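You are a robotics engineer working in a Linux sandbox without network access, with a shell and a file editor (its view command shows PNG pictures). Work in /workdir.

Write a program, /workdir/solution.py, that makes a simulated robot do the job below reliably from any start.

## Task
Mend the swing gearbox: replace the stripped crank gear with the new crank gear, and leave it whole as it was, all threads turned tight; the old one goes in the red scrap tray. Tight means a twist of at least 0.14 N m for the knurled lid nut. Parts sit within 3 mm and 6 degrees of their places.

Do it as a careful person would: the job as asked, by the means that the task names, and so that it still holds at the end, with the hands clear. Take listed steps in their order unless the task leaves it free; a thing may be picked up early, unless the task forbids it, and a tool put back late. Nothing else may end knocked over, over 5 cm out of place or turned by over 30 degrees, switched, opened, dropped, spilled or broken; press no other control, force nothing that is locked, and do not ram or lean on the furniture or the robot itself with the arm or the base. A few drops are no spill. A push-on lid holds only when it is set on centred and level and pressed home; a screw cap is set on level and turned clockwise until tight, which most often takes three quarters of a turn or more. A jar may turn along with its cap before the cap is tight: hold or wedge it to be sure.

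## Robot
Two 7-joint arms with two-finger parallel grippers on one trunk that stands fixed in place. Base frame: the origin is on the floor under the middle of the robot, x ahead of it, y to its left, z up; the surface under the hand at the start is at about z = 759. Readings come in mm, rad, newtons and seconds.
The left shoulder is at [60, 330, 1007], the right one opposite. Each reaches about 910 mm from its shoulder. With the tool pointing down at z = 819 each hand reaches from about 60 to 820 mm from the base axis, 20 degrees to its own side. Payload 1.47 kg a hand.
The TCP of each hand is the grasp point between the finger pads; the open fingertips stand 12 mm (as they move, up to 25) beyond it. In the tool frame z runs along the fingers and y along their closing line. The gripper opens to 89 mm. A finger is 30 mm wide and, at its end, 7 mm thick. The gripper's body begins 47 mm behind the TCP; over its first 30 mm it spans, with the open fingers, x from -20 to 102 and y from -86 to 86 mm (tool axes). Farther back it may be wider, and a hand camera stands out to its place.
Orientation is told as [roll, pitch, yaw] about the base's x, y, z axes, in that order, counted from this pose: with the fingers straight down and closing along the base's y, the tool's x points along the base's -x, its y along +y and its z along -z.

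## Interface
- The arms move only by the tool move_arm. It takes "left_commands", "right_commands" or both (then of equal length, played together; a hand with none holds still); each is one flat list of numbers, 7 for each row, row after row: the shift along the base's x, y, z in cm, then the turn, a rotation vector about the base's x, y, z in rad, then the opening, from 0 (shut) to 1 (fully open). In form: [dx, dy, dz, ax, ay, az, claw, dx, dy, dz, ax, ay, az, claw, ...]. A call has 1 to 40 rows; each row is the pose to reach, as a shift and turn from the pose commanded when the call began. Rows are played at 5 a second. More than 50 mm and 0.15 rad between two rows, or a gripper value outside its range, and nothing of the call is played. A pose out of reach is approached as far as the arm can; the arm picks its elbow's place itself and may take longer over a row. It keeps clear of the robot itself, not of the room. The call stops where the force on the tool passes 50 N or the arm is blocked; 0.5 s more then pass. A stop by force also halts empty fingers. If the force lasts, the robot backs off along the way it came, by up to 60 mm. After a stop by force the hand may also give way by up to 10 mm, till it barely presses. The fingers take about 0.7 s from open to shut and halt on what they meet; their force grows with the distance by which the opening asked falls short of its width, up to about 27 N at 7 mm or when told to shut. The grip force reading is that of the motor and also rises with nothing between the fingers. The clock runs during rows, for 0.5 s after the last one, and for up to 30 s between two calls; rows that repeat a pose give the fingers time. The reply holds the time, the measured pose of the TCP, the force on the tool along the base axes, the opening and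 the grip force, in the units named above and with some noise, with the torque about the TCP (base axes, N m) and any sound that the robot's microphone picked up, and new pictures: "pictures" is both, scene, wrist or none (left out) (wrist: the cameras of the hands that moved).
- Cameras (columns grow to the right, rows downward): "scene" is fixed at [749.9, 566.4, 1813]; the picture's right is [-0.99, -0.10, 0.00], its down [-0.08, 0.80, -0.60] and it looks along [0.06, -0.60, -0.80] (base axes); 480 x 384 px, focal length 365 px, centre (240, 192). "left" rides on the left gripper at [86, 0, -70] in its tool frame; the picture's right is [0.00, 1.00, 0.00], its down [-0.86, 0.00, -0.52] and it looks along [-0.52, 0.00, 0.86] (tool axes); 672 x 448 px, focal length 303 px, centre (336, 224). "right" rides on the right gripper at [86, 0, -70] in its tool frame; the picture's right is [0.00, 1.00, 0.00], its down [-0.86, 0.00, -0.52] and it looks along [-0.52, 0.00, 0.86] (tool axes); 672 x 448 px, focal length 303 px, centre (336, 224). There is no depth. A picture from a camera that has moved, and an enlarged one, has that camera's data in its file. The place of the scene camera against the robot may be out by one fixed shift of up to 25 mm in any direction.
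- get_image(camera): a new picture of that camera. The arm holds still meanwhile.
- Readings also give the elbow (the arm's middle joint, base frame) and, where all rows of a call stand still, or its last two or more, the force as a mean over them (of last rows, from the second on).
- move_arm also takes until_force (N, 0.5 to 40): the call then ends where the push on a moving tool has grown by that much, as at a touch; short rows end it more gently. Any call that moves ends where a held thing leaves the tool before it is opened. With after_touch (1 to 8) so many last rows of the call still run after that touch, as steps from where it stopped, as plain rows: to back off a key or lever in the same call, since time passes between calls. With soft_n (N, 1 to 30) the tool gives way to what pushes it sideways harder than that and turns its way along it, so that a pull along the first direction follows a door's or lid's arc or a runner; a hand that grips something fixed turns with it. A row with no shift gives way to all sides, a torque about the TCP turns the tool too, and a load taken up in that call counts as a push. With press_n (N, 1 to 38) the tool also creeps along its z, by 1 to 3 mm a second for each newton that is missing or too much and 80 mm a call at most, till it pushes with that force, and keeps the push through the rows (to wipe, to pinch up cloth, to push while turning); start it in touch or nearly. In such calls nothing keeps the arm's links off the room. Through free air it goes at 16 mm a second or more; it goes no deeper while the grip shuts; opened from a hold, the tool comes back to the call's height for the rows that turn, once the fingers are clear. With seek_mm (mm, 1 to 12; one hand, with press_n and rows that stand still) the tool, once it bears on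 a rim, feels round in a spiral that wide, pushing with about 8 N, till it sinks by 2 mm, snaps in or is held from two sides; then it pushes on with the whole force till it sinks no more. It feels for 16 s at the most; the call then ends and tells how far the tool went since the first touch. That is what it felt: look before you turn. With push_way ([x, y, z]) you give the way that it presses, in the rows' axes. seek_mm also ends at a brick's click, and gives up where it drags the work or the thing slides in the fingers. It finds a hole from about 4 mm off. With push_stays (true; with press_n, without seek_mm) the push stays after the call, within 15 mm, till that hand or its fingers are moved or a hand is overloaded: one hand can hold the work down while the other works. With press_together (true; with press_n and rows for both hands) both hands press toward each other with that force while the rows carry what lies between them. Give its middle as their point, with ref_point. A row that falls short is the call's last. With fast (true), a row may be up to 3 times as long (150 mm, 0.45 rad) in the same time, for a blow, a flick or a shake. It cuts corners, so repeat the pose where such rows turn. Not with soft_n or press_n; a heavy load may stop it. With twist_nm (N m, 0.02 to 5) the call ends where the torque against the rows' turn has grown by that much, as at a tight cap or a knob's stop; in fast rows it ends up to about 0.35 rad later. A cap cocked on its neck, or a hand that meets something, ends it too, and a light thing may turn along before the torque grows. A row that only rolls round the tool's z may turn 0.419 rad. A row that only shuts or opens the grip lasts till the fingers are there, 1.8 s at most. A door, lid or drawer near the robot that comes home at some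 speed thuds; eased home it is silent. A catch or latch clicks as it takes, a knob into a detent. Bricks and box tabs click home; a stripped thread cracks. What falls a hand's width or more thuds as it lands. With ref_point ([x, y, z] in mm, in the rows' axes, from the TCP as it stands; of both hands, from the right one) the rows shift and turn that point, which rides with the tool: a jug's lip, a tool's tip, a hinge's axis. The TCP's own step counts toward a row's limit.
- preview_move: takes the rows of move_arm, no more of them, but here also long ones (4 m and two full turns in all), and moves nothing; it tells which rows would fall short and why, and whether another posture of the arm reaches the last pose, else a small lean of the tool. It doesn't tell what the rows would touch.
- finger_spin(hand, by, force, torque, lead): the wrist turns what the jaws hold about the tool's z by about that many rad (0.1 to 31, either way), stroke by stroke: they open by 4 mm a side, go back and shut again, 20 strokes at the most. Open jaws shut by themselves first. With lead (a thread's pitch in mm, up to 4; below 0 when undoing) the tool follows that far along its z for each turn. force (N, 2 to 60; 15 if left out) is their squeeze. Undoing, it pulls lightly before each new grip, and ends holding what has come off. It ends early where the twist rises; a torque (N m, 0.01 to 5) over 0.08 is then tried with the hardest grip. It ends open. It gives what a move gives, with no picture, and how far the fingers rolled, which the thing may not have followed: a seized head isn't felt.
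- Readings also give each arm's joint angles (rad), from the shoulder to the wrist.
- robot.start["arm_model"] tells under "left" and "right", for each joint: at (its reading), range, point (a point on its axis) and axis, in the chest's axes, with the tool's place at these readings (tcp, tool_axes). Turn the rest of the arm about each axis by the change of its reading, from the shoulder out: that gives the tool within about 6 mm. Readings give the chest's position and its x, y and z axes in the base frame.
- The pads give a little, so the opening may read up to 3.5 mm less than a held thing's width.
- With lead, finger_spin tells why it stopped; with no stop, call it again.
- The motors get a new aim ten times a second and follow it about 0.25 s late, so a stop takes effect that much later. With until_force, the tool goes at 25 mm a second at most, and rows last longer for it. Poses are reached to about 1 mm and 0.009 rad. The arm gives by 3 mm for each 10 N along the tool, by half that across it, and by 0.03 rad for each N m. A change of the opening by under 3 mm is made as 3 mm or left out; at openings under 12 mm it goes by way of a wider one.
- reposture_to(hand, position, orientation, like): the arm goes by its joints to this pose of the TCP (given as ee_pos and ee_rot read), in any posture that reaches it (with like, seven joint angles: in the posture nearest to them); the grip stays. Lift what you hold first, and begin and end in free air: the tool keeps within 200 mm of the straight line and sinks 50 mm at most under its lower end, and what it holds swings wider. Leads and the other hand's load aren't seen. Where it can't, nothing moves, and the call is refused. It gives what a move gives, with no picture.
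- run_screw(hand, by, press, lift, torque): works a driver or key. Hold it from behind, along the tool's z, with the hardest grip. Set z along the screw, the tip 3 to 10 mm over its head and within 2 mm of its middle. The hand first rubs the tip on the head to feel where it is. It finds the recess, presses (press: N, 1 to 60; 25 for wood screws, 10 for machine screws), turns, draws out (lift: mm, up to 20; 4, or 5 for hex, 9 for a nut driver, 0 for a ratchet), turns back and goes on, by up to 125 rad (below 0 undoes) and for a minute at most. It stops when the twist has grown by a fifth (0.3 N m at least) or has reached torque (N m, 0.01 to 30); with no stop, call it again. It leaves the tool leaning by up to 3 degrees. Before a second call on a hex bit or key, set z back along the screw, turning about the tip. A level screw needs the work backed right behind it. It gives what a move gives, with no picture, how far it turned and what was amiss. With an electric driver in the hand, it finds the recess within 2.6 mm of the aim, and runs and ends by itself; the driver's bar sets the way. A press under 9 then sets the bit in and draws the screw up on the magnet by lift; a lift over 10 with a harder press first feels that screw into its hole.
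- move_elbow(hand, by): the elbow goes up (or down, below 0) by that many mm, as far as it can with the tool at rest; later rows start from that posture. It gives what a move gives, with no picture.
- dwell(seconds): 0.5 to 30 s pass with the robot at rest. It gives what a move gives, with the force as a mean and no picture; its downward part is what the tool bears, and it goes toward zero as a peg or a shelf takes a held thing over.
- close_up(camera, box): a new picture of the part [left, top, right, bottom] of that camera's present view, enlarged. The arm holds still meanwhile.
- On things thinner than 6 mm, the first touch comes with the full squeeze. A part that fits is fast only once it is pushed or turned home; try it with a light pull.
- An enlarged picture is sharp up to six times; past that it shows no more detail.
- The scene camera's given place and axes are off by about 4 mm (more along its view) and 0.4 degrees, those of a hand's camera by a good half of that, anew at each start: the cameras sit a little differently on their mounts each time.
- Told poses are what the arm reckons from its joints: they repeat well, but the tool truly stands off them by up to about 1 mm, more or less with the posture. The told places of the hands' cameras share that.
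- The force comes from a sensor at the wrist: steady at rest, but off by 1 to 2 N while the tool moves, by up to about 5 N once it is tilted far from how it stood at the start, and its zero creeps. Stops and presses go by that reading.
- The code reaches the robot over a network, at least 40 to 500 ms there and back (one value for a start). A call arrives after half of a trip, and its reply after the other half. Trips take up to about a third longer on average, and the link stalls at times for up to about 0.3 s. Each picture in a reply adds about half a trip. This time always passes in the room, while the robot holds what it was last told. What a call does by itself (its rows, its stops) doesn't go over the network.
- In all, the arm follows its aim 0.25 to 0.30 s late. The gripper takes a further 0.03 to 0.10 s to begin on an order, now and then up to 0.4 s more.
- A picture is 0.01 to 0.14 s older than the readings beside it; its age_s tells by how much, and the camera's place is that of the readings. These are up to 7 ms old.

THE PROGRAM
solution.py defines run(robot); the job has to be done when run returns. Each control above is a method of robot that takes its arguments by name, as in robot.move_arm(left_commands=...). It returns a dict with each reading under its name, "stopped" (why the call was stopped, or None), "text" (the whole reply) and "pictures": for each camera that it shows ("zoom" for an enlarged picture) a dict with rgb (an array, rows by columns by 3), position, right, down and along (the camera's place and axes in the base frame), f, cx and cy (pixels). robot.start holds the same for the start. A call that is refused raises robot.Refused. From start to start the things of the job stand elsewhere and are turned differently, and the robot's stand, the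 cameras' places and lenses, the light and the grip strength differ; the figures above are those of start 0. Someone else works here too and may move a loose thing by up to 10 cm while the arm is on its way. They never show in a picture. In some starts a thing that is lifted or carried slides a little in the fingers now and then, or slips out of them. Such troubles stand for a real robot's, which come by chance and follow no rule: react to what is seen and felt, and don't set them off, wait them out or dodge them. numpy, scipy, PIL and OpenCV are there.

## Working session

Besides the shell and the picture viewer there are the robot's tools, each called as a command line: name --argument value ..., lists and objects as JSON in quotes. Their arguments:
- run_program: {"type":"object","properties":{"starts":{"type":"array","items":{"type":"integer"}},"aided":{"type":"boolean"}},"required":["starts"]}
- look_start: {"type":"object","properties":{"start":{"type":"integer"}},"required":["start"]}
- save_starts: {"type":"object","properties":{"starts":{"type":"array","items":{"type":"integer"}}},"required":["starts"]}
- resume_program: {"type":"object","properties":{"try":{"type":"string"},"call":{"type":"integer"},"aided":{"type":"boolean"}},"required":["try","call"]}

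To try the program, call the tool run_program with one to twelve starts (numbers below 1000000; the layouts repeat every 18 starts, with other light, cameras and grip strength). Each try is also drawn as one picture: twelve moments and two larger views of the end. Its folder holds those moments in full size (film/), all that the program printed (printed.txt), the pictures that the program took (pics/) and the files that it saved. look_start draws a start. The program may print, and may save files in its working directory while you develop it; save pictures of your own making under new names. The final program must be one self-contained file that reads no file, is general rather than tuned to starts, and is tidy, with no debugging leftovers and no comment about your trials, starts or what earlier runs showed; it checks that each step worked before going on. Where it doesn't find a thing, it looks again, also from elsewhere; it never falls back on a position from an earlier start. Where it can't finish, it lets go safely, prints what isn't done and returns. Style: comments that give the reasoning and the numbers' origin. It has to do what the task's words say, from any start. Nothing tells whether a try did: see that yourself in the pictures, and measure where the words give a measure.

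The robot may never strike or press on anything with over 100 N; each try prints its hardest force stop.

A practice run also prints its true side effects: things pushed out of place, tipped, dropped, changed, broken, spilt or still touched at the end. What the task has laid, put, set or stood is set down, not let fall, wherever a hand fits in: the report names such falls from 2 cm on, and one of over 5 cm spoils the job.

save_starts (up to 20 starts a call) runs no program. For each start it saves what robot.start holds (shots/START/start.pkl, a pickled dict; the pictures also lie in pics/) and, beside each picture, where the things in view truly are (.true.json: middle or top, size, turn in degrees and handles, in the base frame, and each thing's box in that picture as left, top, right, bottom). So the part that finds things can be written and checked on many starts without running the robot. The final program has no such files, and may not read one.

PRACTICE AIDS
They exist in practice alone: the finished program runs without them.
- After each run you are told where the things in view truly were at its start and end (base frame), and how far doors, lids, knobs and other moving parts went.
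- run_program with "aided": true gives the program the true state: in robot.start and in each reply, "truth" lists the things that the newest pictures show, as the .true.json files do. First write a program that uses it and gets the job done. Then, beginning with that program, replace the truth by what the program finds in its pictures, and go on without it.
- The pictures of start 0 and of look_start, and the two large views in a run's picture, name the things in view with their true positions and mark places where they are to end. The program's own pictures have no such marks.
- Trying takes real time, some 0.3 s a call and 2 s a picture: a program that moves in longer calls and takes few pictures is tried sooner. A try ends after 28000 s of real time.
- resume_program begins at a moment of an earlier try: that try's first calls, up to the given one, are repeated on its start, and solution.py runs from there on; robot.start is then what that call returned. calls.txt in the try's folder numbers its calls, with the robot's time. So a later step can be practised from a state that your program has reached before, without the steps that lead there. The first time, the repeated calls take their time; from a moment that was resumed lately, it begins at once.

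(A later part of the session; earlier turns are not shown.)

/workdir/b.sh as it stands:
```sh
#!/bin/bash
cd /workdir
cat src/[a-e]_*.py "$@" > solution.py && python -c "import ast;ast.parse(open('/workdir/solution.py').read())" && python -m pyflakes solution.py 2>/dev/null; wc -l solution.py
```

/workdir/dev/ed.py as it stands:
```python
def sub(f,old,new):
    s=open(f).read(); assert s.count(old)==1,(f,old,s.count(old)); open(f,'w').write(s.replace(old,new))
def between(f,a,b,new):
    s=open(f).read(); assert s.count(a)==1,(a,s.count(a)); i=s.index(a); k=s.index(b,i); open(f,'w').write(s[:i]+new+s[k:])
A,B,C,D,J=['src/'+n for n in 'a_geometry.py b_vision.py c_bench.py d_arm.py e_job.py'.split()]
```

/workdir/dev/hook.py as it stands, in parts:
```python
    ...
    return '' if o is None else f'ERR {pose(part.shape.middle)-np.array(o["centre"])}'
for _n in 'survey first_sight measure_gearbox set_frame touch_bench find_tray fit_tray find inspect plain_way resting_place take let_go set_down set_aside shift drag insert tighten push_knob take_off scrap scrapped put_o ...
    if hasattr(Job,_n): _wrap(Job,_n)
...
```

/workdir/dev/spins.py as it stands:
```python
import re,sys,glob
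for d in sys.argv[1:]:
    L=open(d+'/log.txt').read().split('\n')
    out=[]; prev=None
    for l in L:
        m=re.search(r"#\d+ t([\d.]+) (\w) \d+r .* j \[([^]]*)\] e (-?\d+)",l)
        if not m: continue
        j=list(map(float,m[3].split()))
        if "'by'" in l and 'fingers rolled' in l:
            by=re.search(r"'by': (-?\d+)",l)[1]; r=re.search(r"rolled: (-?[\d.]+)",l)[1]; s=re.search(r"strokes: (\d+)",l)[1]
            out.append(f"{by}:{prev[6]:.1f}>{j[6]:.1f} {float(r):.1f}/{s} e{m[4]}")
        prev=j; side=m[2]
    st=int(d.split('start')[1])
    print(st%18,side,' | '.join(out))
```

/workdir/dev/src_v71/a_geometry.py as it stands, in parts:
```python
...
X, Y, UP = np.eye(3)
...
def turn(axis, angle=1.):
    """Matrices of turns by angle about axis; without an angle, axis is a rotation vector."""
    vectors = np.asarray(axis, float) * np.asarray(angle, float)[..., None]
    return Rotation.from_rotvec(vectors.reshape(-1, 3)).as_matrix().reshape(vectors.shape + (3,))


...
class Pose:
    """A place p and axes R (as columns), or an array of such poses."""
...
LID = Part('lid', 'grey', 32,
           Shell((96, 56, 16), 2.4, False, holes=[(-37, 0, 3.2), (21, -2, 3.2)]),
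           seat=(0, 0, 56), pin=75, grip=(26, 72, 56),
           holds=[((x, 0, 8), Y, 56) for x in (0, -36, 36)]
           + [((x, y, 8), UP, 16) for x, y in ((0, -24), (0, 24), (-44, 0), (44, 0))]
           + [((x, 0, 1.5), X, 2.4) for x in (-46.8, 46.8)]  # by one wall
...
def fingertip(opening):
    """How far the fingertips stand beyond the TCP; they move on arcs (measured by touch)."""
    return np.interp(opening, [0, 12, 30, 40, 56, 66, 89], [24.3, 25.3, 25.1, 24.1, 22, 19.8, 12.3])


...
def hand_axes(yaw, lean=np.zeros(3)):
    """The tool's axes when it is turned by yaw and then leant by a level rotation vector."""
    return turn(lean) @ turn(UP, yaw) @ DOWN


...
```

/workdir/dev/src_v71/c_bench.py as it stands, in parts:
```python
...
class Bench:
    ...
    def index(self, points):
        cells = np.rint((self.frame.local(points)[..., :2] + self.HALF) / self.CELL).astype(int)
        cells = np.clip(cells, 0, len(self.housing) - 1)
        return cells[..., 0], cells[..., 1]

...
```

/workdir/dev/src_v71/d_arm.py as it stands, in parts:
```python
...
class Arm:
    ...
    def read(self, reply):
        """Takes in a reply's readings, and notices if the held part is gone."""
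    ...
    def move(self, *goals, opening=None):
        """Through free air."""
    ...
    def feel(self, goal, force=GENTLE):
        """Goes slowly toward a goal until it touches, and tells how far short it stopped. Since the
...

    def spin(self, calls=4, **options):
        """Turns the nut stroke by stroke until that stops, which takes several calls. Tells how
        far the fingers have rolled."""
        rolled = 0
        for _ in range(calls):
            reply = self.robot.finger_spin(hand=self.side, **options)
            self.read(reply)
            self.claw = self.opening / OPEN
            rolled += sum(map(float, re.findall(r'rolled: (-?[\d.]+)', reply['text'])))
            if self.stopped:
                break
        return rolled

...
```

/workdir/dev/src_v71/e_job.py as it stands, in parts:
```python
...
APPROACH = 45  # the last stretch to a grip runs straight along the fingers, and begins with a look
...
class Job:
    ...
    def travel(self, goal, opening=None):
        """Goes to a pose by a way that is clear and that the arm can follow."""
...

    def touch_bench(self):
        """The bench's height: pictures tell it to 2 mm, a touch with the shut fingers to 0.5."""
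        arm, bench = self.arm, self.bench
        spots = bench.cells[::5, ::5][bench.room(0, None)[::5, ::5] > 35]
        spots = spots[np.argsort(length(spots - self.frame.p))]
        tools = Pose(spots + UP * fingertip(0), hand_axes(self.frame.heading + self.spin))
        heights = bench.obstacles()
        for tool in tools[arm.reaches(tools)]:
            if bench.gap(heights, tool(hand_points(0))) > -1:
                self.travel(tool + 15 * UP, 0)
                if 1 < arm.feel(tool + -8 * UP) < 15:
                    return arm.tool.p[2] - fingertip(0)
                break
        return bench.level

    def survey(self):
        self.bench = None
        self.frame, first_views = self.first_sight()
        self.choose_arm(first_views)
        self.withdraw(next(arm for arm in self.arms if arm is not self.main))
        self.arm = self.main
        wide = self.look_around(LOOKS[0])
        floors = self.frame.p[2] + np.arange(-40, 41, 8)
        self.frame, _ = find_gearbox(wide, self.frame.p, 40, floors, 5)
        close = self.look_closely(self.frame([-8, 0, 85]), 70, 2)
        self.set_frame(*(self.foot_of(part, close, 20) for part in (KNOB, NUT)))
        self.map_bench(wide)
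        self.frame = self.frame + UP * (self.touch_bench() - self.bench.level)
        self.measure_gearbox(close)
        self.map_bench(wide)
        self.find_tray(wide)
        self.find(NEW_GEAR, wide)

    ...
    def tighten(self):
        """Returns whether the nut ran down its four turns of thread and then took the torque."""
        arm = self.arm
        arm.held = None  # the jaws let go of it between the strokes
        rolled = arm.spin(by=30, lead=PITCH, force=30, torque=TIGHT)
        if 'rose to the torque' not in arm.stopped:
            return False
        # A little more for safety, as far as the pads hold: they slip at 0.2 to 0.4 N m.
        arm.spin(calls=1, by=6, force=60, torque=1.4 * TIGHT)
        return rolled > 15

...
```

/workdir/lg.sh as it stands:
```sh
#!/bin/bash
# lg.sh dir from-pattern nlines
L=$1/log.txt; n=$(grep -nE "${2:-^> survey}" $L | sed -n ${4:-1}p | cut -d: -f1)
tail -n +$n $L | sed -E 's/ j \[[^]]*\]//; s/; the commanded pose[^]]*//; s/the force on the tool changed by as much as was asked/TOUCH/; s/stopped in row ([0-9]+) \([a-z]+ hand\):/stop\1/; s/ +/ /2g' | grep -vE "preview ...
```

```bash
cd /workdir && cat > /tmp/e.py <<'E'
exec(open('dev/ed.py').read())
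s=open(J).read()
a=s.index('    def touch_bench(self):'); b=s.index('    def survey(self):')
s=s[:a]+'''    def touch_lid(self):
        """How much higher the gearbox stands than it seems: pictures tell that to 2 mm, a touch to
        0.5. The shut fingers come down on the lid beside its middle, 6 mm clear of nut and knob."""
        arm, top = self.arm, LID.seat[2] + LID.shape.height
        tool = self.frame * Pose([-8, 18, top + fingertip(0)], hand_axes(self.spin))
        self.travel(tool + APPROACH * UP, 0)
        touched = 1 < arm.feel(tool + -8 * UP) < 15
        rise = arm.tool.p[2] - tool.p[2] if touched else 0
        arm.move(tool + APPROACH * UP)
        return rise

'''+s[b:]
s=s.replace("self.frame + UP * (self.touch_bench() - self.bench.level)","self.frame + UP * self.touch_lid()")
open(J,'w').write(s)
E
python /tmp/e.py; sed -i 's/touch_bench/touch_lid/' dev/hook.py; grep -n "touch_bench" src/*.py dev/*hook*.py; ./b.sh dev/hook.py; awk 'length>100' src/*.py; grep -h "< touch_bench" runs/0[6-9]*/log.txt | awk '{print $3}' | sort -n | awk '{a[NR]=$1}END{print NR,a[1],a[2],a[int(NR/2)],a[NR-1],a[NR]}'
```

```text
1989 solution.py
92 757.92 757.98 759.10 760.30 760.79
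```

run_program --starts '[8012]' --aided true

```text
start 8012: the program ran to its end; ended at 777 s after 273 calls; force stops 0; side effects: none; picture: runs/093_start8012/film.png
truly, at the start (base frame, mm): new crank gear middle [439.0, -19.0, 772.0], turned 96.0 degrees; gearbox lid middle [510.0, -42.0, 823.0], turned -90.0 degrees; knurled lid nut middle [510.0, -5.0, 841.0], turned -90.0 degrees; swing knob middle [508.0, -63.0, 847.0], turned -90.0 degrees; swing scrap top [484.0, 135.0, 763.0], turned -69.0 degrees; red scrap tray middle [484.0, 135.0, 771.0], turned -69.0 degrees
truly, at the end (base frame, mm): gearbox lid middle [511.0, -42.0, 823.0], turned -90.0 degrees; knurled lid nut middle [510.0, -5.0, 841.0], turned 95.0 degrees; swing knob middle [508.0, -63.0, 847.0], turned -90.0 degrees; stripped crank gear middle [486.0, 127.0, 776.0], turned -89.0 degrees; swing scrap top [484.0, 134.0, 763.0], turned -69.0 degrees
truly, parts that move: press ram slides from 0 (shut) to 44 (open) mm: -0 at the start, -0 to -0 on the way, -0 at the end
screw the lid nut tight: the lid nut is not where it was; trying again
The gearbox is mended.
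calls 273 clock 776.8 cpu 58
```

```bash
cd /workdir && ./lg.sh runs/093_start8012 "touch_lid" 22; python dev/spins.py runs/093_*; grep -h "> touch_bench" -B3 runs/08[49]*/log.txt | grep set_frame | head -20;  grep -h "judge foot_of" runs/08[49]*/log.txt | awk 'NR%8==1||NR%8==2' | sed -E 's/.*ERR//' | tr -d '[]' | awk '{printf "%s ",$3}'
```

```text
 > touch_lid 
  #22 t42.6 l 34r <[525.1 -34.5 901.8] yaw -89 lean 0> F [ 0. -0.1 -0.2] w 0.0 e 239 
  #23 t46.9 l 19r <[526.2 -34.1 855.4] yaw -89 lean 0> F [0. 0. 0.6] w 0.0 e 228 {'until_force': 3} ["stop18 TOUCH]
  #24 t48.2 l 4r <[526.4 -34.3 855.4] yaw -89 lean 0> F [0. 0. 0.4] w 0.0 e 227 {'until_force': 7} ["stop3 TOUCH]
  #25 t49.5 l 3r <[525.2 -33.3 901.9] yaw -90 lean 0> F [-0.1 0.2 0.1] w 0.0 e 240 
 < touch_lid -1.47 0.1s 
 > measure_gearbox [v,v,v] 
  judge foot_of knob 1.74 <[506. -65.3 833.1] hd 0 tilt 0.0> ERR [-1.96 -2.34 0.1 ]
  judge foot_of lid nut 1.51 <[507.6 -6.1 831.1] hd 0 tilt 0.0> ERR [-2.41 -1.13 0.1 ]
  judge foot_of knob 1.88 <[504. -63.4 833.1] hd 0 tilt 0.0> ERR [-3.96 -0.44 0.1 ]
  judge foot_of lid nut 1.62 <[506. -4.7 831.1] hd 0 tilt 0.0> ERR [-3.98 0.34 0.1 ]
  judge foot_of knob 1.83 <[506.6 -62.8 833.1] hd 0 tilt 0.0> ERR [-1.39 0.21 0.1 ]
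  judge foot_of lid nut 1.65 <[508.1 -3.9 831.1] hd 0 tilt 0.0> ERR [-1.89 1.06 0.1 ]
  > set_frame [505.56 -63.86 833.1 ] [507.24 -4.91 831.1 ] 
 > find_tray [v,v,v] 
  > fit_tray [v,v,v] [507.45 122.62 767.1 ] [0. 0.17 0.35 0.52 0.7 0.87 1.05 1.22 1.4 1.57 1.75 1.92 
   judge fit_tray scrap tray 1.43 <[483.9 135.6 759.1] hd 111 tilt 0.0> ERR [-0.06 0.55 0.6 ] 
  < fit_tray True 0.7s 
 > find new crank gear [v,v,v] 
  #27 t54.9 l 6r <[451.1 -20.6 900.4] yaw -101 lean 0> F [ 0.1 -0.2 0. ] w 88.8 e 271 
  #30 t60.3 l 21r <[451.5 -20.6 881.5] yaw 138 lean 0> F [-0.4 -0.2 -0.1] w 88.8 e 267 
  #33 t65.8 l 21r <[451. -20.9 880.3] yaw 18 lean 0> F [ 0.2 -0.1 0. ] w 88.8 e 265 
2 l -30:2.1>3.0 -6.6/7 e180 | -30:3.0>3.0 -12.2/5 e238 | -30:3.0>3.0 -9.4/4 e245 | 30:2.1>-2.9 21.1/7 e232 | 30:-2.9>-0.1 4.3/4 e245 | 6:-0.1>-3.0 6.0/5 e228
 > set_frame [607.62 -64.04 832.91] [609.5   -5.66 830.47] 
 > set_frame [ 607.42 -163.17  833.5 ] [ 609.38 -104.62  831.13] 
 > set_frame [507.68 -61.78 833.46] [509.14  -4.52 831.99] 
 > set_frame [ 508.21 -112.9   831.15] [509.97 -55.5  831.65] 
 > set_frame [ 606.27 -163.2   833.33] [ 608.41 -104.67  830.67] 
 > set_frame [581.2  420.07 832.79] [540.58 463.26 831.69] 
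 > set_frame [608.12 -61.77 835.53] [610.04  -4.43 833.22] 
 > set_frame [ 558.17 -113.49  832.47] [560.16 -54.7  830.06] 
 > set_frame [607.92 -61.93 835.73] [610.04  -4.38 833.52] 
 > set_frame [ 658.12 -113.2   834.63] [659.8  -54.66 832.31] 
 > set_frame [580.82 -74.37 833.08] [540.89 -31.32 830.51] 
 > set_frame [ 557.46 -113.29  833.14] [559.75 -54.89 830.78] 
 > set_frame [ 607.62 -163.74  832.73] [ 609.73 -105.42  830.19] 
 > set_frame [ 608.26 -113.98  832.66] [610.45 -55.51 830.1 ] 
 > set_frame [ 507.99 -111.35  835.17] [509.73 -53.58 832.65] 
 > set_frame [ 658.13 -113.12  834.14] [660.23 -54.89 831.62] 
 > set_frame [ 507.79 -213.68  832.94] [ 509.83 -154.98  830.3 ] 
 > set_frame [ 558.52 -212.47  833.88] [ 560.96 -154.46  831.57] 
-0.09 -0.53 0.5 0.13 0.46 0.99 -1.85 0.65 0.33 -0.33 -0.21 0.69 2.53 2.22 -0.53 -0.94 2.73 2.52 1.63 1.31 0.08 -0.49 0.14 -0.22 -0.27 -0.81 -0.34 -0.9 2.17 1.65 1.14 0.62 -0.06 -0.7 0.88 0.57 
```

```bash
cd /workdir && sed -n 54,62p runs/092_start8012/calls.txt && cat > solution.py <<'E'
def show(r):
    print(r['clock'], r['left_joint angles'], r['left_elbow'][2]-1007, r['left_ee_pos'], [l for l in r['text'].split('\n') if l.startswith(('fingers','strokes','stopped'))])
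def run(robot):
    for _ in range(3):
        r=robot.finger_spin(hand='left',by=-30,lead=-.8,force=60); show(r)
        if r['stopped']: break
E
```

```text
54 113.7 s move_arm
55 115.2 s move_arm
56 116.7 s move_arm
57 118.2 s move_arm
58 121.1 s move_arm
59 154.1 s finger_spin
60 155.8 s move_arm
61 156.0 s preview_move
62 157.1 s move_arm
```

resume_program --try "092_start8012" --call 58

```text
start 8012: the program ran to its end; ended at 292 s after 3 calls; force stops 0; side effects: swing nut is still touched; picture: runs/094_start8012/film.png
truly, at the start (base frame, mm): new crank gear middle [439.0, -19.0, 772.0], turned 96.0 degrees; gearbox lid middle [510.0, -42.0, 823.0], turned -90.0 degrees; knurled lid nut middle [510.0, -5.0, 841.0], turned -90.0 degrees; swing knob middle [508.0, -63.0, 847.0], turned -90.0 degrees; swing scrap top [484.0, 135.0, 763.0], turned -69.0 degrees; red scrap tray middle [484.0, 135.0, 771.0], turned -69.0 degrees
truly, at the end (base frame, mm): new crank gear middle [439.0, -19.0, 772.0], turned 96.0 degrees; gearbox lid middle [510.0, -42.0, 823.0], turned -90.0 degrees; knurled lid nut middle [510.0, -5.0, 849.0], turned -33.0 degrees; swing knob middle [623.0, 36.0, 773.0], turned -75.0 degrees; swing scrap top [484.0, 135.0, 763.0], turned -69.0 degrees; red scrap tray middle [484.0, 135.0, 771.0], turned -69.0 degrees; bare end shield middle [880.0, -50.0, 771.0], turned -90.0 degrees; bare end shield middle [880.0, 60.0, 771.0], turned -70.0 degrees; new ball bearing middle [870.0, 150.0, 762.0], turned -90.0 degrees; new ball bearing middle [890.0, 185.0, 762.0], turned -90.0 degrees
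truly, parts that move: press ram slides from 0 (shut) to 44 (open) mm: -0 at the start, -0 to -0 on the way, -0 at the end
194.6 [1.627, 0.934, -1.318, 1.744, 0.949, 1.265, 3.058] 163.9000000000001 [508.5, -4.8, 864.3] ['fingers rolled: -7.714', 'strokes: 7']
259.4 [1.234, 0.517, -0.696, 1.778, 0.394, 1.0, 3.016] 235.0999999999999 [509.0, -5.5, 865.4] ['fingers rolled: -12.217', 'strokes: 5']
291.6 [1.072, 0.452, -0.497, 1.787, 0.264, 0.976, 3.035] 243.0 [509.5, -5.5, 870.2] ['fingers rolled: -6.283', 'strokes: 3', 'stopped: it has come off its thread and is still held']
```

```bash
cd /workdir && cat > solution.py <<'E'
def show(r):
    print(r['clock'], r['left_joint angles'], r['left_elbow'][2]-1007, r['left_ee_pos'], [l for l in r['text'].split('\n') if l.startswith(('fingers','strokes','stopped'))])
def run(robot):
    rows=[]
    for k in range(1,7): rows+=[0,0,0,0,0,-.35*k,36/88.7]
    rows+=rows[-7:]
    show(robot.move_arm(left_commands=rows))
    for _ in range(3):
        r=robot.finger_spin(hand='left',by=-30,lead=-.8,force=60); show(r)
        if r['stopped']: break
E
```

```text
(no output)
```

resume_program --try "092_start8012" --call 58

```text
start 8012: the program ran to its end; ended at 253 s after 3 calls; force stops 0; side effects: swing nut is still touched; picture: runs/095_start8012/film.png
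truly, at the start (base frame, mm): new crank gear middle [439.0, -19.0, 772.0], turned 96.0 degrees; gearbox lid middle [510.0, -42.0, 823.0], turned -90.0 degrees; knurled lid nut middle [510.0, -5.0, 841.0], turned -90.0 degrees; swing knob middle [508.0, -63.0, 847.0], turned -90.0 degrees; swing scrap top [484.0, 135.0, 763.0], turned -69.0 degrees; red scrap tray middle [484.0, 135.0, 771.0], turned -69.0 degrees
truly, at the end (base frame, mm): new crank gear middle [439.0, -19.0, 772.0], turned 96.0 degrees; gearbox lid middle [510.0, -42.0, 823.0], turned -90.0 degrees; knurled lid nut middle [510.0, -5.0, 850.0], turned 64.0 degrees; swing knob middle [623.0, 36.0, 773.0], turned -75.0 degrees; red scrap tray middle [484.0, 135.0, 771.0], turned -69.0 degrees
123.2 [0.508, 0.408, 0.155, 1.815, -0.084, 0.925, 0.175] 248.0 [507.7, -4.7, 863.7] []
191.7 [0.958, 0.429, -0.36, 1.806, 0.182, 0.939, 3.053] 246.0999999999999 [508.2, -5.4, 864.9] ['fingers rolled: -15.708', 'strokes: 6']
252.5 [0.836, 0.401, -0.215, 1.808, 0.091, 0.941, 2.759] 249.9000000000001 [508.0, -5.3, 871.3] ['fingers rolled: -12.217', 'strokes: 5', 'stopped: it has come off its thread and is still held']
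```

```bash
cd /workdir && cat > /tmp/e.py <<'E'
exec(open('dev/ed.py').read())
sub(D,"def spin(self, calls=4, **options):","def spin(self, by, calls=4, **options):")
sub(D,"""            reply = self.robot.finger_spin(hand=self.side, **options)
""","""            # A stroke that begins near the last joint's end would swing the elbow about instead.
            if self.roll * np.sign(by) < -1:
                self.move(self.tool * Pose([0, 0, 0], turn(UP, self.roll)))
            reply = self.robot.finger_spin(hand=self.side, by=by, **options)
""")
sub(J,"arm.spin(calls=1, by=6, force=60","arm.spin(by=6, calls=1, force=60")
E
python /tmp/e.py; ./b.sh dev/hook.py; awk 'length>100' src/*.py; cat dev/nut.py | head -30
```

```text
1992 solution.py
import sys,re,pickle
for d in sys.argv[1:]:
    L=open(d+'/log.txt').read()
    i=L.rindex('> tighten'); seg=L[i:L.index('< tighten',i)]
    rolls=[(float(m[1]),int(m[2]),'T' if 'rose to' in m[3] else m[3][3:40] or '-') for m in re.finditer(r"rolled: (-?[\d.]+)', 'strokes: (\d+)'(.*?)\]",seg)]
    P=pickle.load(open(d+'/pics.pkl','rb'))
    a=int(re.findall(r'pic (\d+)',L[:i])[-1]); b=int(re.search(r'pic (\d+)',L[i:])[1])
    def g(n):
        o=[o for o in P[n]['truth'] or [] if o['name']=='knurled lid nut']
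        return o[0] if o else None
    A,B=g(a),g(b)
    k=[k for k in A if 'turn' in k or 'yaw' in k][0] if A else None
    print(d[5:],rolls,'first %.1f'%sum(r[0] for r in rolls[:-1]),A and B and ('turned %.0f z %.2f'%((B[k]-A[k]+180)%360-180,B['centre'][2])))
```

run_program --starts '[8012,9001]' --aided true

```text
start 8012: the program ran to its end; ended at 623 s after 238 calls; force stops 0; side effects: none; picture: runs/096_start8012/film.png
truly, at the start (base frame, mm): new crank gear middle [439.0, -19.0, 772.0], turned 96.0 degrees; gearbox lid middle [510.0, -42.0, 823.0], turned -90.0 degrees; knurled lid nut middle [510.0, -5.0, 841.0], turned -90.0 degrees; swing knob middle [508.0, -63.0, 847.0], turned -90.0 degrees; swing scrap top [484.0, 135.0, 763.0], turned -69.0 degrees; red scrap tray middle [484.0, 135.0, 771.0], turned -69.0 degrees
truly, at the end (base frame, mm): gearbox lid middle [511.0, -42.0, 823.0], turned -90.0 degrees; knurled lid nut middle [510.0, -5.0, 841.0], turned 16.0 degrees; swing knob middle [508.0, -63.0, 847.0], turned -90.0 degrees; stripped crank gear middle [486.0, 128.0, 776.0], turned -90.0 degrees; swing scrap top [484.0, 135.0, 763.0], turned -69.0 degrees
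truly, parts that move: press ram slides from 0 (shut) to 44 (open) mm: -0 at the start, -0 to -0 on the way, -0 at the end
The gearbox is mended.
calls 238 clock 622.9 cpu 43

start 9001: the program ran to its end; ended at 735 s after 248 calls; force stops 0; side effects: none; picture: runs/096_start9001/film.png
truly, at the start (base frame, mm): new crank gear middle [674.0, 15.0, 772.0], turned -141.0 degrees; gearbox lid middle [610.0, -142.0, 823.0], turned -90.0 degrees; knurled lid nut middle [610.0, -105.0, 841.0], turned -90.0 degrees; swing knob middle [608.0, -163.0, 847.0], turned -90.0 degrees; swing scrap top [511.0, -113.0, 763.0], turned -101.0 degrees; red scrap tray middle [511.0, -113.0, 771.0], turned -101.0 degrees
truly, at the end (base frame, mm): new crank gear middle [608.0, -136.0, 812.0], turned -140.0 degrees; gearbox lid middle [611.0, -142.0, 823.0], turned -90.0 degrees; knurled lid nut middle [610.0, -105.0, 841.0], turned 62.0 degrees; swing knob middle [608.0, -163.0, 847.0], turned -89.0 degrees; stripped crank gear middle [517.0, -112.0, 776.0], turned -75.0 degrees; swing scrap top [511.0, -113.0, 763.0], turned -101.0 degrees
truly, parts that move: press ram slides from 0 (shut) to 44 (open) mm: -0 at the start, -0 to -0 on the way, -0 at the end; press lever turns from 0 (shut) to 115 (open) degrees: -0 at the start, -0 to -0 on the way, -0 at the end
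The gearbox is mended.
calls 248 clock 734.5 cpu 43
```

```bash
cd /workdir && python dev/spins.py runs/096_*; python dev/nut.py runs/096_*; ./lg.sh runs/096_start9001 "> tighten" 10; ./lg.sh runs/096_start9001 "> touch_lid" 6
```

```text
2 l -30:0.1>2.8 -15.4/6 e249 | -30:0.1>2.8 -12.2/5 e249 | 30:2.2>-2.9 21.1/7 e232 | 30:-0.2>-0.5 4.4/4 e246 | 6:-0.5>-0.6 0.0/2 e246
1 r -30:-0.1>-2.6 -15.5/6 e226 | -30:-0.2>-3.0 -12.6/5 e217 | 30:-1.1>3.0 20.1/7 e224 | 30:0.2>1.4 5.4/4 e227 | 6:0.1>0.4 0.3/2 e229
096_start8012 [(21.118, 7, '-'), (4.363, 4, 'T'), (0.035, 2, 'T')] first 25.5 turned -29 z 841.00
096_start9001 [(20.071, 7, '-'), (5.393, 4, 'T'), (0.297, 2, 'T')] first 25.5 turned -25 z 841.00
 > tighten 
  #207 t615.8 r 0r <[ 610.1 -106.8 864.7] yaw 19 lean 1> F [-0.3 0.2 0.1] w 32.6 e 224 {'by': 30, 'lead': 0.8, 'force': 30, 'torque': 0.18} ['fingers rolled: 20.071', 'strokes: 7']
  #208 t621.4 r 23r <[ 609.7 -107.4 864.6] yaw -166 lean 1> F [-0.3 0. 0.1] w 32.6 e 228 
  #209 t648.1 r 0r <[ 610.1 -106.1 863.6] yaw 120 lean 1> F [-0.3 0.2 0. ] w 33.7 e 227 {'by': 30, 'lead': 0.8, 'force': 30, 'torque': 0.18} ['fingers rolled: 5.393', 'strokes: 4', 'stopped: the twist
  #210 t651.3 r 11r <[ 609.8 -105.9 863.3] yaw -162 lean 1> F [-0.3 0.2 0.1] w 33.7 e 228 
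  #211 t665.1 r 0r <[ 610. -106.6 863.4] yaw 178 lean 1> F [-0.2 0.2 0. ] w 33.7 e 229 {'by': 6, 'force': 60, 'torque': 0.252} ['fingers rolled: 0.297', 'strokes: 2', 'stopped: the twist at the wrist 
 < tighten True 0.1s 
 > let_go lid nut <[ 610.5 -106.7 830.6] hd -90 tilt 0.0> 
  #212 t666.8 r 3r <[ 610. -106.6 863.4] yaw 178 lean 1> F [-0.3 0.2 0. ] w 36.7 e 229 
  #213 t668.4 r 2r <[ 610.1 -106.8 908.5] yaw 178 lean 1> F [-0.3 0. 0.1] w 36.7 e 238 
 > touch_lid 
  #22 t45.3 r 27r <[ 628.1 -136. 901.3] yaw -90 lean 0> F [-0.1 0. -0.2] w 0.0 e 200 
  #23 t49.9 r 19r <[ 629.1 -135.8 854.9] yaw -91 lean 0> F [-0.2 0.1 0.7] w 0.0 e 190 {'until_force': 3} ["stop18 TOUCH]
  #24 t51.7 r 4r <[ 629.1 -135.9 854.9] yaw -91 lean 0> F [-0.5 -0.6 0.9] w 0.0 e 191 {'until_force': 7} ["stop4 TOUCH]
  #25 t53.3 r 3r <[ 628.3 -136.4 901.4] yaw -90 lean 0> F [ 0. 0.1 -0.2] w 0.0 e 205 
 < touch_lid -1.07 0.1s 
```

run_program --starts '[9002,9003,9004,9005,9006,9007,9008,9009,9010,9011,9012,9013]' --aided true

```text
start 9002: the program ran to its end; ended at 762 s after 246 calls; force stops 0; side effects: none; picture: runs/097_start9002/film.png
truly, at the start (base frame, mm): new crank gear middle [439.0, -19.0, 772.0], turned 96.0 degrees; gearbox lid middle [510.0, -42.0, 823.0], turned -90.0 degrees; knurled lid nut middle [510.0, -5.0, 841.0], turned -90.0 degrees; swing knob middle [508.0, -63.0, 847.0], turned -90.0 degrees; swing scrap top [484.0, 135.0, 763.0], turned -69.0 degrees; red scrap tray middle [484.0, 135.0, 771.0], turned -69.0 degrees
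truly, at the end (base frame, mm): gearbox lid middle [511.0, -42.0, 823.0], turned -90.0 degrees; knurled lid nut middle [510.0, -5.0, 841.0], turned 9.0 degrees; swing knob middle [508.0, -63.0, 847.0], turned -90.0 degrees; stripped crank gear middle [487.0, 123.0, 776.0], turned -90.0 degrees; swing scrap top [484.0, 134.0, 763.0], turned -69.0 degrees
truly, parts that move: press ram slides from 0 (shut) to 44 (open) mm: -0 at the start, -0 to -0 on the way, -0 at the end
The gearbox is mended.
calls 246 clock 762.0 cpu 46

start 9003: the program ran to its end; ended at 752 s after 276 calls; force stops 0; side effects: none; picture: runs/097_start9003/film.png
truly, at the start (base frame, mm): new crank gear middle [597.0, 90.0, 772.0], turned 138.0 degrees; gearbox lid middle [510.0, -92.0, 823.0], turned -90.0 degrees; knurled lid nut middle [510.0, -55.0, 841.0], turned -90.0 degrees; swing knob middle [508.0, -113.0, 847.0], turned -90.0 degrees; swing scrap top [502.0, 58.0, 763.0], turned 92.0 degrees; red scrap tray middle [502.0, 58.0, 771.0], turned 92.0 degrees
truly, at the end (base frame, mm): gearbox lid middle [511.0, -93.0, 823.0], turned -90.0 degrees; knurled lid nut middle [510.0, -55.0, 841.0], turned 16.0 degrees; swing knob middle [508.0, -113.0, 847.0], turned -75.0 degrees; stripped crank gear middle [505.0, 49.0, 776.0], turned -90.0 degrees; swing scrap top [502.0, 58.0, 763.0], turned 92.0 degrees
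truly, parts that move: press ram slides from 0 (shut) to 44 (open) mm: -0 at the start, -0 to -0 on the way, -0 at the end; press lever turns from 0 (shut) to 115 (open) degrees: -0 at the start, -0 to -0 on the way, -0 at the end
push the knob home: the knob is not where it was; trying again
The gearbox is mended.
calls 276 clock 751.9 cpu 64

start 9004: the program ran to its end; ended at 720 s after 268 calls; force stops 0; side effects: none; picture: runs/097_start9004/film.png
truly, at the start (base frame, mm): new crank gear middle [519.0, -99.0, 772.0], turned -85.0 degrees; gearbox lid middle [610.0, -142.0, 823.0], turned -90.0 degrees; knurled lid nut middle [610.0, -105.0, 841.0], turned -90.0 degrees; swing knob middle [608.0, -163.0, 847.0], turned -90.0 degrees; swing scrap top [572.0, 39.0, 763.0], turned 8.0 degrees; red scrap tray middle [572.0, 39.0, 771.0], turned 8.0 degrees
truly, at the end (base frame, mm): new crank gear middle [608.0, -136.0, 812.0], turned -87.0 degrees; gearbox lid middle [611.0, -142.0, 823.0], turned -90.0 degrees; knurled lid nut middle [610.0, -105.0, 841.0], turned -47.0 degrees; swing knob middle [608.0, -163.0, 847.0], turned -180.0 degrees; stripped crank gear middle [572.0, 36.0, 776.0], turned -90.0 degrees; swing scrap top [572.0, 39.0, 763.0], turned 8.0 degrees
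truly, parts that move: press ram slides from 0 (shut) to 44 (open) mm: -0 at the start, -0 to -0 on the way, -0 at the end
push the knob home: the knob is not where it was; trying again
The gearbox is mended.
calls 268 clock 719.9 cpu 61

start 9005: the program ran to its end; ended at 774 s after 283 calls; force stops 0; side effects: none; picture: runs/097_start9005/film.png
truly, at the start (base frame, mm): new crank gear middle [468.0, 399.0, 772.0], turned 22.0 degrees; gearbox lid middle [567.0, 437.0, 823.0], turned -45.0 degrees; knurled lid nut middle [541.0, 463.0, 841.0], turned -45.0 degrees; swing knob middle [581.0, 421.0, 847.0], turned -45.0 degrees; swing scrap top [428.0, 561.0, 763.0], turned 173.0 degrees; red scrap tray middle [428.0, 561.0, 771.0], turned 173.0 degrees
truly, at the end (base frame, mm): gearbox lid middle [567.0, 437.0, 823.0], turned -46.0 degrees; knurled lid nut middle [541.0, 463.0, 841.0], turned 58.0 degrees; swing knob middle [581.0, 421.0, 847.0], turned -45.0 degrees; stripped crank gear middle [438.0, 558.0, 776.0], turned -46.0 degrees; swing scrap top [428.0, 561.0, 763.0], turned 173.0 degrees; red scrap tray middle [428.0, 561.0, 771.0], turned 173.0 degrees
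truly, parts that move: press ram slides from 0 (shut) to 44 (open) mm: -0 at the start, -0 to -0 on the way, -0 at the end; press lever turns from 0 (shut) to 115 (open) degrees: -0 at the start, -0 to -0 on the way, -0 at the end
The gearbox is mended.
calls 283 clock 773.6 cpu 122

start 9006: the program ran to its end; ended at 632 s after 244 calls; force stops 0; side effects: none; picture: runs/097_start9006/film.png
truly, at the start (base frame, mm): new crank gear middle [515.0, 15.0, 772.0], turned -98.0 degrees; gearbox lid middle [610.0, -42.0, 823.0], turned -90.0 degrees; knurled lid nut middle [610.0, -5.0, 841.0], turned -90.0 degrees; swing knob middle [608.0, -63.0, 847.0], turned -90.0 degrees; swing scrap top [604.0, 146.0, 763.0], turned -51.0 degrees; red scrap tray middle [604.0, 146.0, 771.0], turned -51.0 degrees
truly, at the end (base frame, mm): gearbox lid middle [610.0, -42.0, 823.0], turned -89.0 degrees; knurled lid nut middle [610.0, -5.0, 841.0], turned 22.0 degrees; swing knob middle [608.0, -63.0, 847.0], turned -89.0 degrees; stripped crank gear middle [605.0, 147.0, 776.0], turned -90.0 degrees; swing scrap top [604.0, 146.0, 763.0], turned -51.0 degrees
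truly, parts that move: press ram slides from 0 (shut) to 44 (open) mm: -0 at the start, -0 to -0 on the way, -0 at the end
The gearbox is mended.
calls 244 clock 631.8 cpu 45

start 9007: the program ran to its end; ended at 688 s after 265 calls; force stops 0; side effects: none; picture: runs/097_start9007/film.png
truly, at the start (base frame, mm): new crank gear middle [633.0, 100.0, 772.0], turned 24.0 degrees; gearbox lid middle [560.0, -92.0, 823.0], turned -90.0 degrees; knurled lid nut middle [560.0, -55.0, 841.0], turned -90.0 degrees; swing knob middle [558.0, -113.0, 847.0], turned -90.0 degrees; swing scrap top [501.0, 36.0, 763.0], turned -87.0 degrees; red scrap tray middle [501.0, 36.0, 771.0], turned -87.0 degrees
truly, at the end (base frame, mm): gearbox lid middle [560.0, -93.0, 823.0], turned -91.0 degrees; knurled lid nut middle [560.0, -55.0, 841.0], turned 14.0 degrees; swing knob middle [558.0, -113.0, 847.0], turned -90.0 degrees; stripped crank gear middle [502.0, 37.0, 776.0], turned -90.0 degrees; swing scrap top [501.0, 36.0, 763.0], turned -87.0 degrees
truly, parts that move: press ram slides from 0 (shut) to 44 (open) mm: -0 at the start, -0 to -0 on the way, -0 at the end
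fit the worm wheel: the worm wheel is not where it was; trying again
The gearbox is mended.
calls 265 clock 688.2 cpu 62

start 9008: the program ran to its end; ended at 793 s after 283 calls; force stops 0; side effects: none; picture: runs/097_start9008/film.png
truly, at the start (base frame, mm): new crank gear middle [699.0, 95.0, 772.0], turned -138.0 degrees; gearbox lid middle [610.0, -42.0, 823.0], turned -90.0 degrees; knurled lid nut middle [610.0, -5.0, 841.0], turned -90.0 degrees; swing knob middle [608.0, -63.0, 847.0], turned -90.0 degrees; swing scrap top [586.0, 112.0, 763.0], turned 53.0 degrees; red scrap tray middle [586.0, 112.0, 771.0], turned 53.0 degrees
truly, at the end (base frame, mm): gearbox lid middle [611.0, -43.0, 823.0], turned -90.0 degrees; knurled lid nut middle [610.0, -5.0, 841.0], turned -31.0 degrees; swing knob middle [608.0, -63.0, 847.0], turned -90.0 degrees; stripped crank gear middle [589.0, 114.0, 776.0], turned -89.0 degrees; swing scrap top [586.0, 112.0, 763.0], turned 53.0 degrees
truly, parts that move: press ram slides from 0 (shut) to 44 (open) mm: -0 at the start, -0 to -0 on the way, -0 at the end
fit the new crank gear: the new crank gear does not go down on its pin; trying again
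The gearbox is mended.
calls 283 clock 792.9 cpu 49

start 9009: the program ran to its end; ended at 680 s after 253 calls; force stops 0; side effects: none; picture: runs/097_start9009/film.png
truly, at the start (base frame, mm): new crank gear middle [589.0, 42.0, 772.0], turned 131.0 degrees; gearbox lid middle [660.0, -92.0, 823.0], turned -90.0 degrees; knurled lid nut middle [660.0, -55.0, 841.0], turned -90.0 degrees; swing knob middle [658.0, -113.0, 847.0], turned -90.0 degrees; swing scrap top [563.0, -89.0, 763.0], turned 180.0 degrees; red scrap tray middle [563.0, -89.0, 771.0], turned 180.0 degrees
truly, at the end (base frame, mm): new crank gear middle [658.0, -86.0, 812.0], turned 132.0 degrees; gearbox lid middle [661.0, -92.0, 823.0], turned -90.0 degrees; knurled lid nut middle [660.0, -55.0, 841.0], turned 24.0 degrees; swing knob middle [658.0, -113.0, 847.0], turned -91.0 degrees; stripped crank gear middle [575.0, -87.0, 776.0], turned -90.0 degrees; swing scrap top [563.0, -89.0, 763.0], turned 180.0 degrees
truly, parts that move: press ram slides from 0 (shut) to 44 (open) mm: -0 at the start, -0 to -0 on the way, -0 at the end; press lever turns from 0 (shut) to 115 (open) degrees: -0 at the start, -0 to -0 on the way, -0 at the end
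The gearbox is mended.
calls 253 clock 680.4 cpu 45

start 9010: the program ran to its end; ended at 717 s after 257 calls; force stops 0; side effects: none; picture: runs/097_start9010/film.png
truly, at the start (base frame, mm): new crank gear middle [493.0, 117.0, 772.0], turned 38.0 degrees; gearbox lid middle [567.0, -58.0, 823.0], turned -45.0 degrees; knurled lid nut middle [541.0, -32.0, 841.0], turned -45.0 degrees; swing knob middle [581.0, -74.0, 847.0], turned -45.0 degrees; swing scrap top [422.0, -20.0, 763.0], turned -92.0 degrees; red scrap tray middle [422.0, -20.0, 771.0], turned -92.0 degrees
truly, at the end (base frame, mm): new crank gear middle [562.0, -55.0, 812.0], turned 43.0 degrees; gearbox lid middle [568.0, -58.0, 823.0], turned -45.0 degrees; knurled lid nut middle [541.0, -32.0, 841.0], turned 97.0 degrees; swing knob middle [581.0, -74.0, 847.0], turned -45.0 degrees; stripped crank gear middle [420.0, -10.0, 776.0], turned -60.0 degrees; swing scrap top [422.0, -20.0, 763.0], turned -92.0 degrees; sponge middle [495.0, 566.0, 916.0]; nail brush middle [580.0, 637.0, 917.0], turned -53.0 degrees
truly, parts that move: press ram slides from 0 (shut) to 44 (open) mm: -0 at the start, -0 to -0 on the way, -0 at the end; press lever turns from 0 (shut) to 115 (open) degrees: -0 at the start, -0 to -0 on the way, -0 at the end
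The gearbox is mended.
calls 257 clock 716.4 cpu 46

start 9011: the program ran to its end; ended at 820 s after 306 calls; force stops 0; side effects: none; picture: runs/097_start9011/film.png
truly, at the start (base frame, mm): new crank gear middle [516.0, 151.0, 772.0], turned 71.0 degrees; gearbox lid middle [560.0, -92.0, 823.0], turned -90.0 degrees; knurled lid nut middle [560.0, -55.0, 841.0], turned -90.0 degrees; swing knob middle [558.0, -113.0, 847.0], turned -90.0 degrees; swing scrap top [470.0, -16.0, 763.0], turned -102.0 degrees; red scrap tray middle [470.0, -16.0, 771.0], turned -102.0 degrees
truly, at the end (base frame, mm): new crank gear middle [558.0, -86.0, 812.0], turned 81.0 degrees; gearbox lid middle [560.0, -91.0, 823.0], turned -90.0 degrees; knurled lid nut middle [560.0, -55.0, 841.0], turned 52.0 degrees; swing knob middle [558.0, -113.0, 847.0], turned -90.0 degrees; stripped crank gear middle [475.0, -6.0, 776.0], turned -74.0 degrees; swing scrap top [470.0, -16.0, 763.0], turned -102.0 degrees
truly, parts that move: press ram slides from 0 (shut) to 44 (open) mm: -0 at the start, -0 to -0 on the way, -0 at the end; press lever turns from 0 (shut) to 115 (open) degrees: -0 at the start, -0 to -0 on the way, -0 at the end
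fit the lid: it slipped out of the fingers; trying again
fit the lid: it slipped out of the fingers; trying again
The gearbox is mended.
calls 306 clock 819.9 cpu 87

start 9012: the program ran to its end; ended at 725 s after 266 calls; force stops 0; side effects: none; picture: runs/097_start9012/film.png
truly, at the start (base frame, mm): new crank gear middle [649.0, 28.0, 772.0], turned -41.0 degrees; gearbox lid middle [610.0, -142.0, 823.0], turned -90.0 degrees; knurled lid nut middle [610.0, -105.0, 841.0], turned -90.0 degrees; swing knob middle [608.0, -163.0, 847.0], turned -90.0 degrees; swing scrap top [531.0, -23.0, 763.0], turned 49.0 degrees; red scrap tray middle [531.0, -23.0, 771.0], turned 49.0 degrees
truly, at the end (base frame, mm): new crank gear middle [608.0, -136.0, 812.0], turned -43.0 degrees; gearbox lid middle [610.0, -141.0, 823.0], turned -90.0 degrees; knurled lid nut middle [610.0, -105.0, 841.0], turned 117.0 degrees; swing knob middle [608.0, -163.0, 847.0], turned -45.0 degrees; stripped crank gear middle [537.0, -16.0, 776.0], turned -90.0 degrees; swing scrap top [531.0, -22.0, 763.0], turned 49.0 degrees
truly, parts that move: press ram slides from 0 (shut) to 44 (open) mm: -0 at the start, -0 to -0 on the way, -0 at the end
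push the knob home: the knob is not where it was; trying again
The gearbox is mended.
calls 266 clock 725.0 cpu 61

start 9013: the program ran to its end; ended at 732 s after 267 calls; force stops 0; side effects: none; picture: runs/097_start9013/film.png
truly, at the start (base frame, mm): new crank gear middle [696.0, -96.0, 772.0], turned -96.0 degrees; gearbox lid middle [610.0, -92.0, 823.0], turned -90.0 degrees; knurled lid nut middle [610.0, -55.0, 841.0], turned -90.0 degrees; swing knob middle [608.0, -113.0, 847.0], turned -90.0 degrees; swing scrap top [538.0, 21.0, 763.0], turned 41.0 degrees; red scrap tray middle [538.0, 21.0, 771.0], turned 41.0 degrees
truly, at the end (base frame, mm): gearbox lid middle [610.0, -91.0, 823.0], turned -90.0 degrees; knurled lid nut middle [610.0, -55.0, 841.0], turned 31.0 degrees; swing knob middle [608.0, -113.0, 847.0], turned -45.0 degrees; stripped crank gear middle [548.0, 26.0, 776.0], turned -90.0 degrees; swing scrap top [539.0, 21.0, 763.0], turned 41.0 degrees
truly, parts that move: press ram slides from 0 (shut) to 44 (open) mm: -0 at the start, -0 to -0 on the way, -0 at the end; press lever turns from 0 (shut) to 115 (open) degrees: -0 at the start, -0 to -0 on the way, -0 at the end
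push the knob home: the knob is not where it was; trying again
The gearbox is mended.
calls 267 clock 732.4 cpu 61
```

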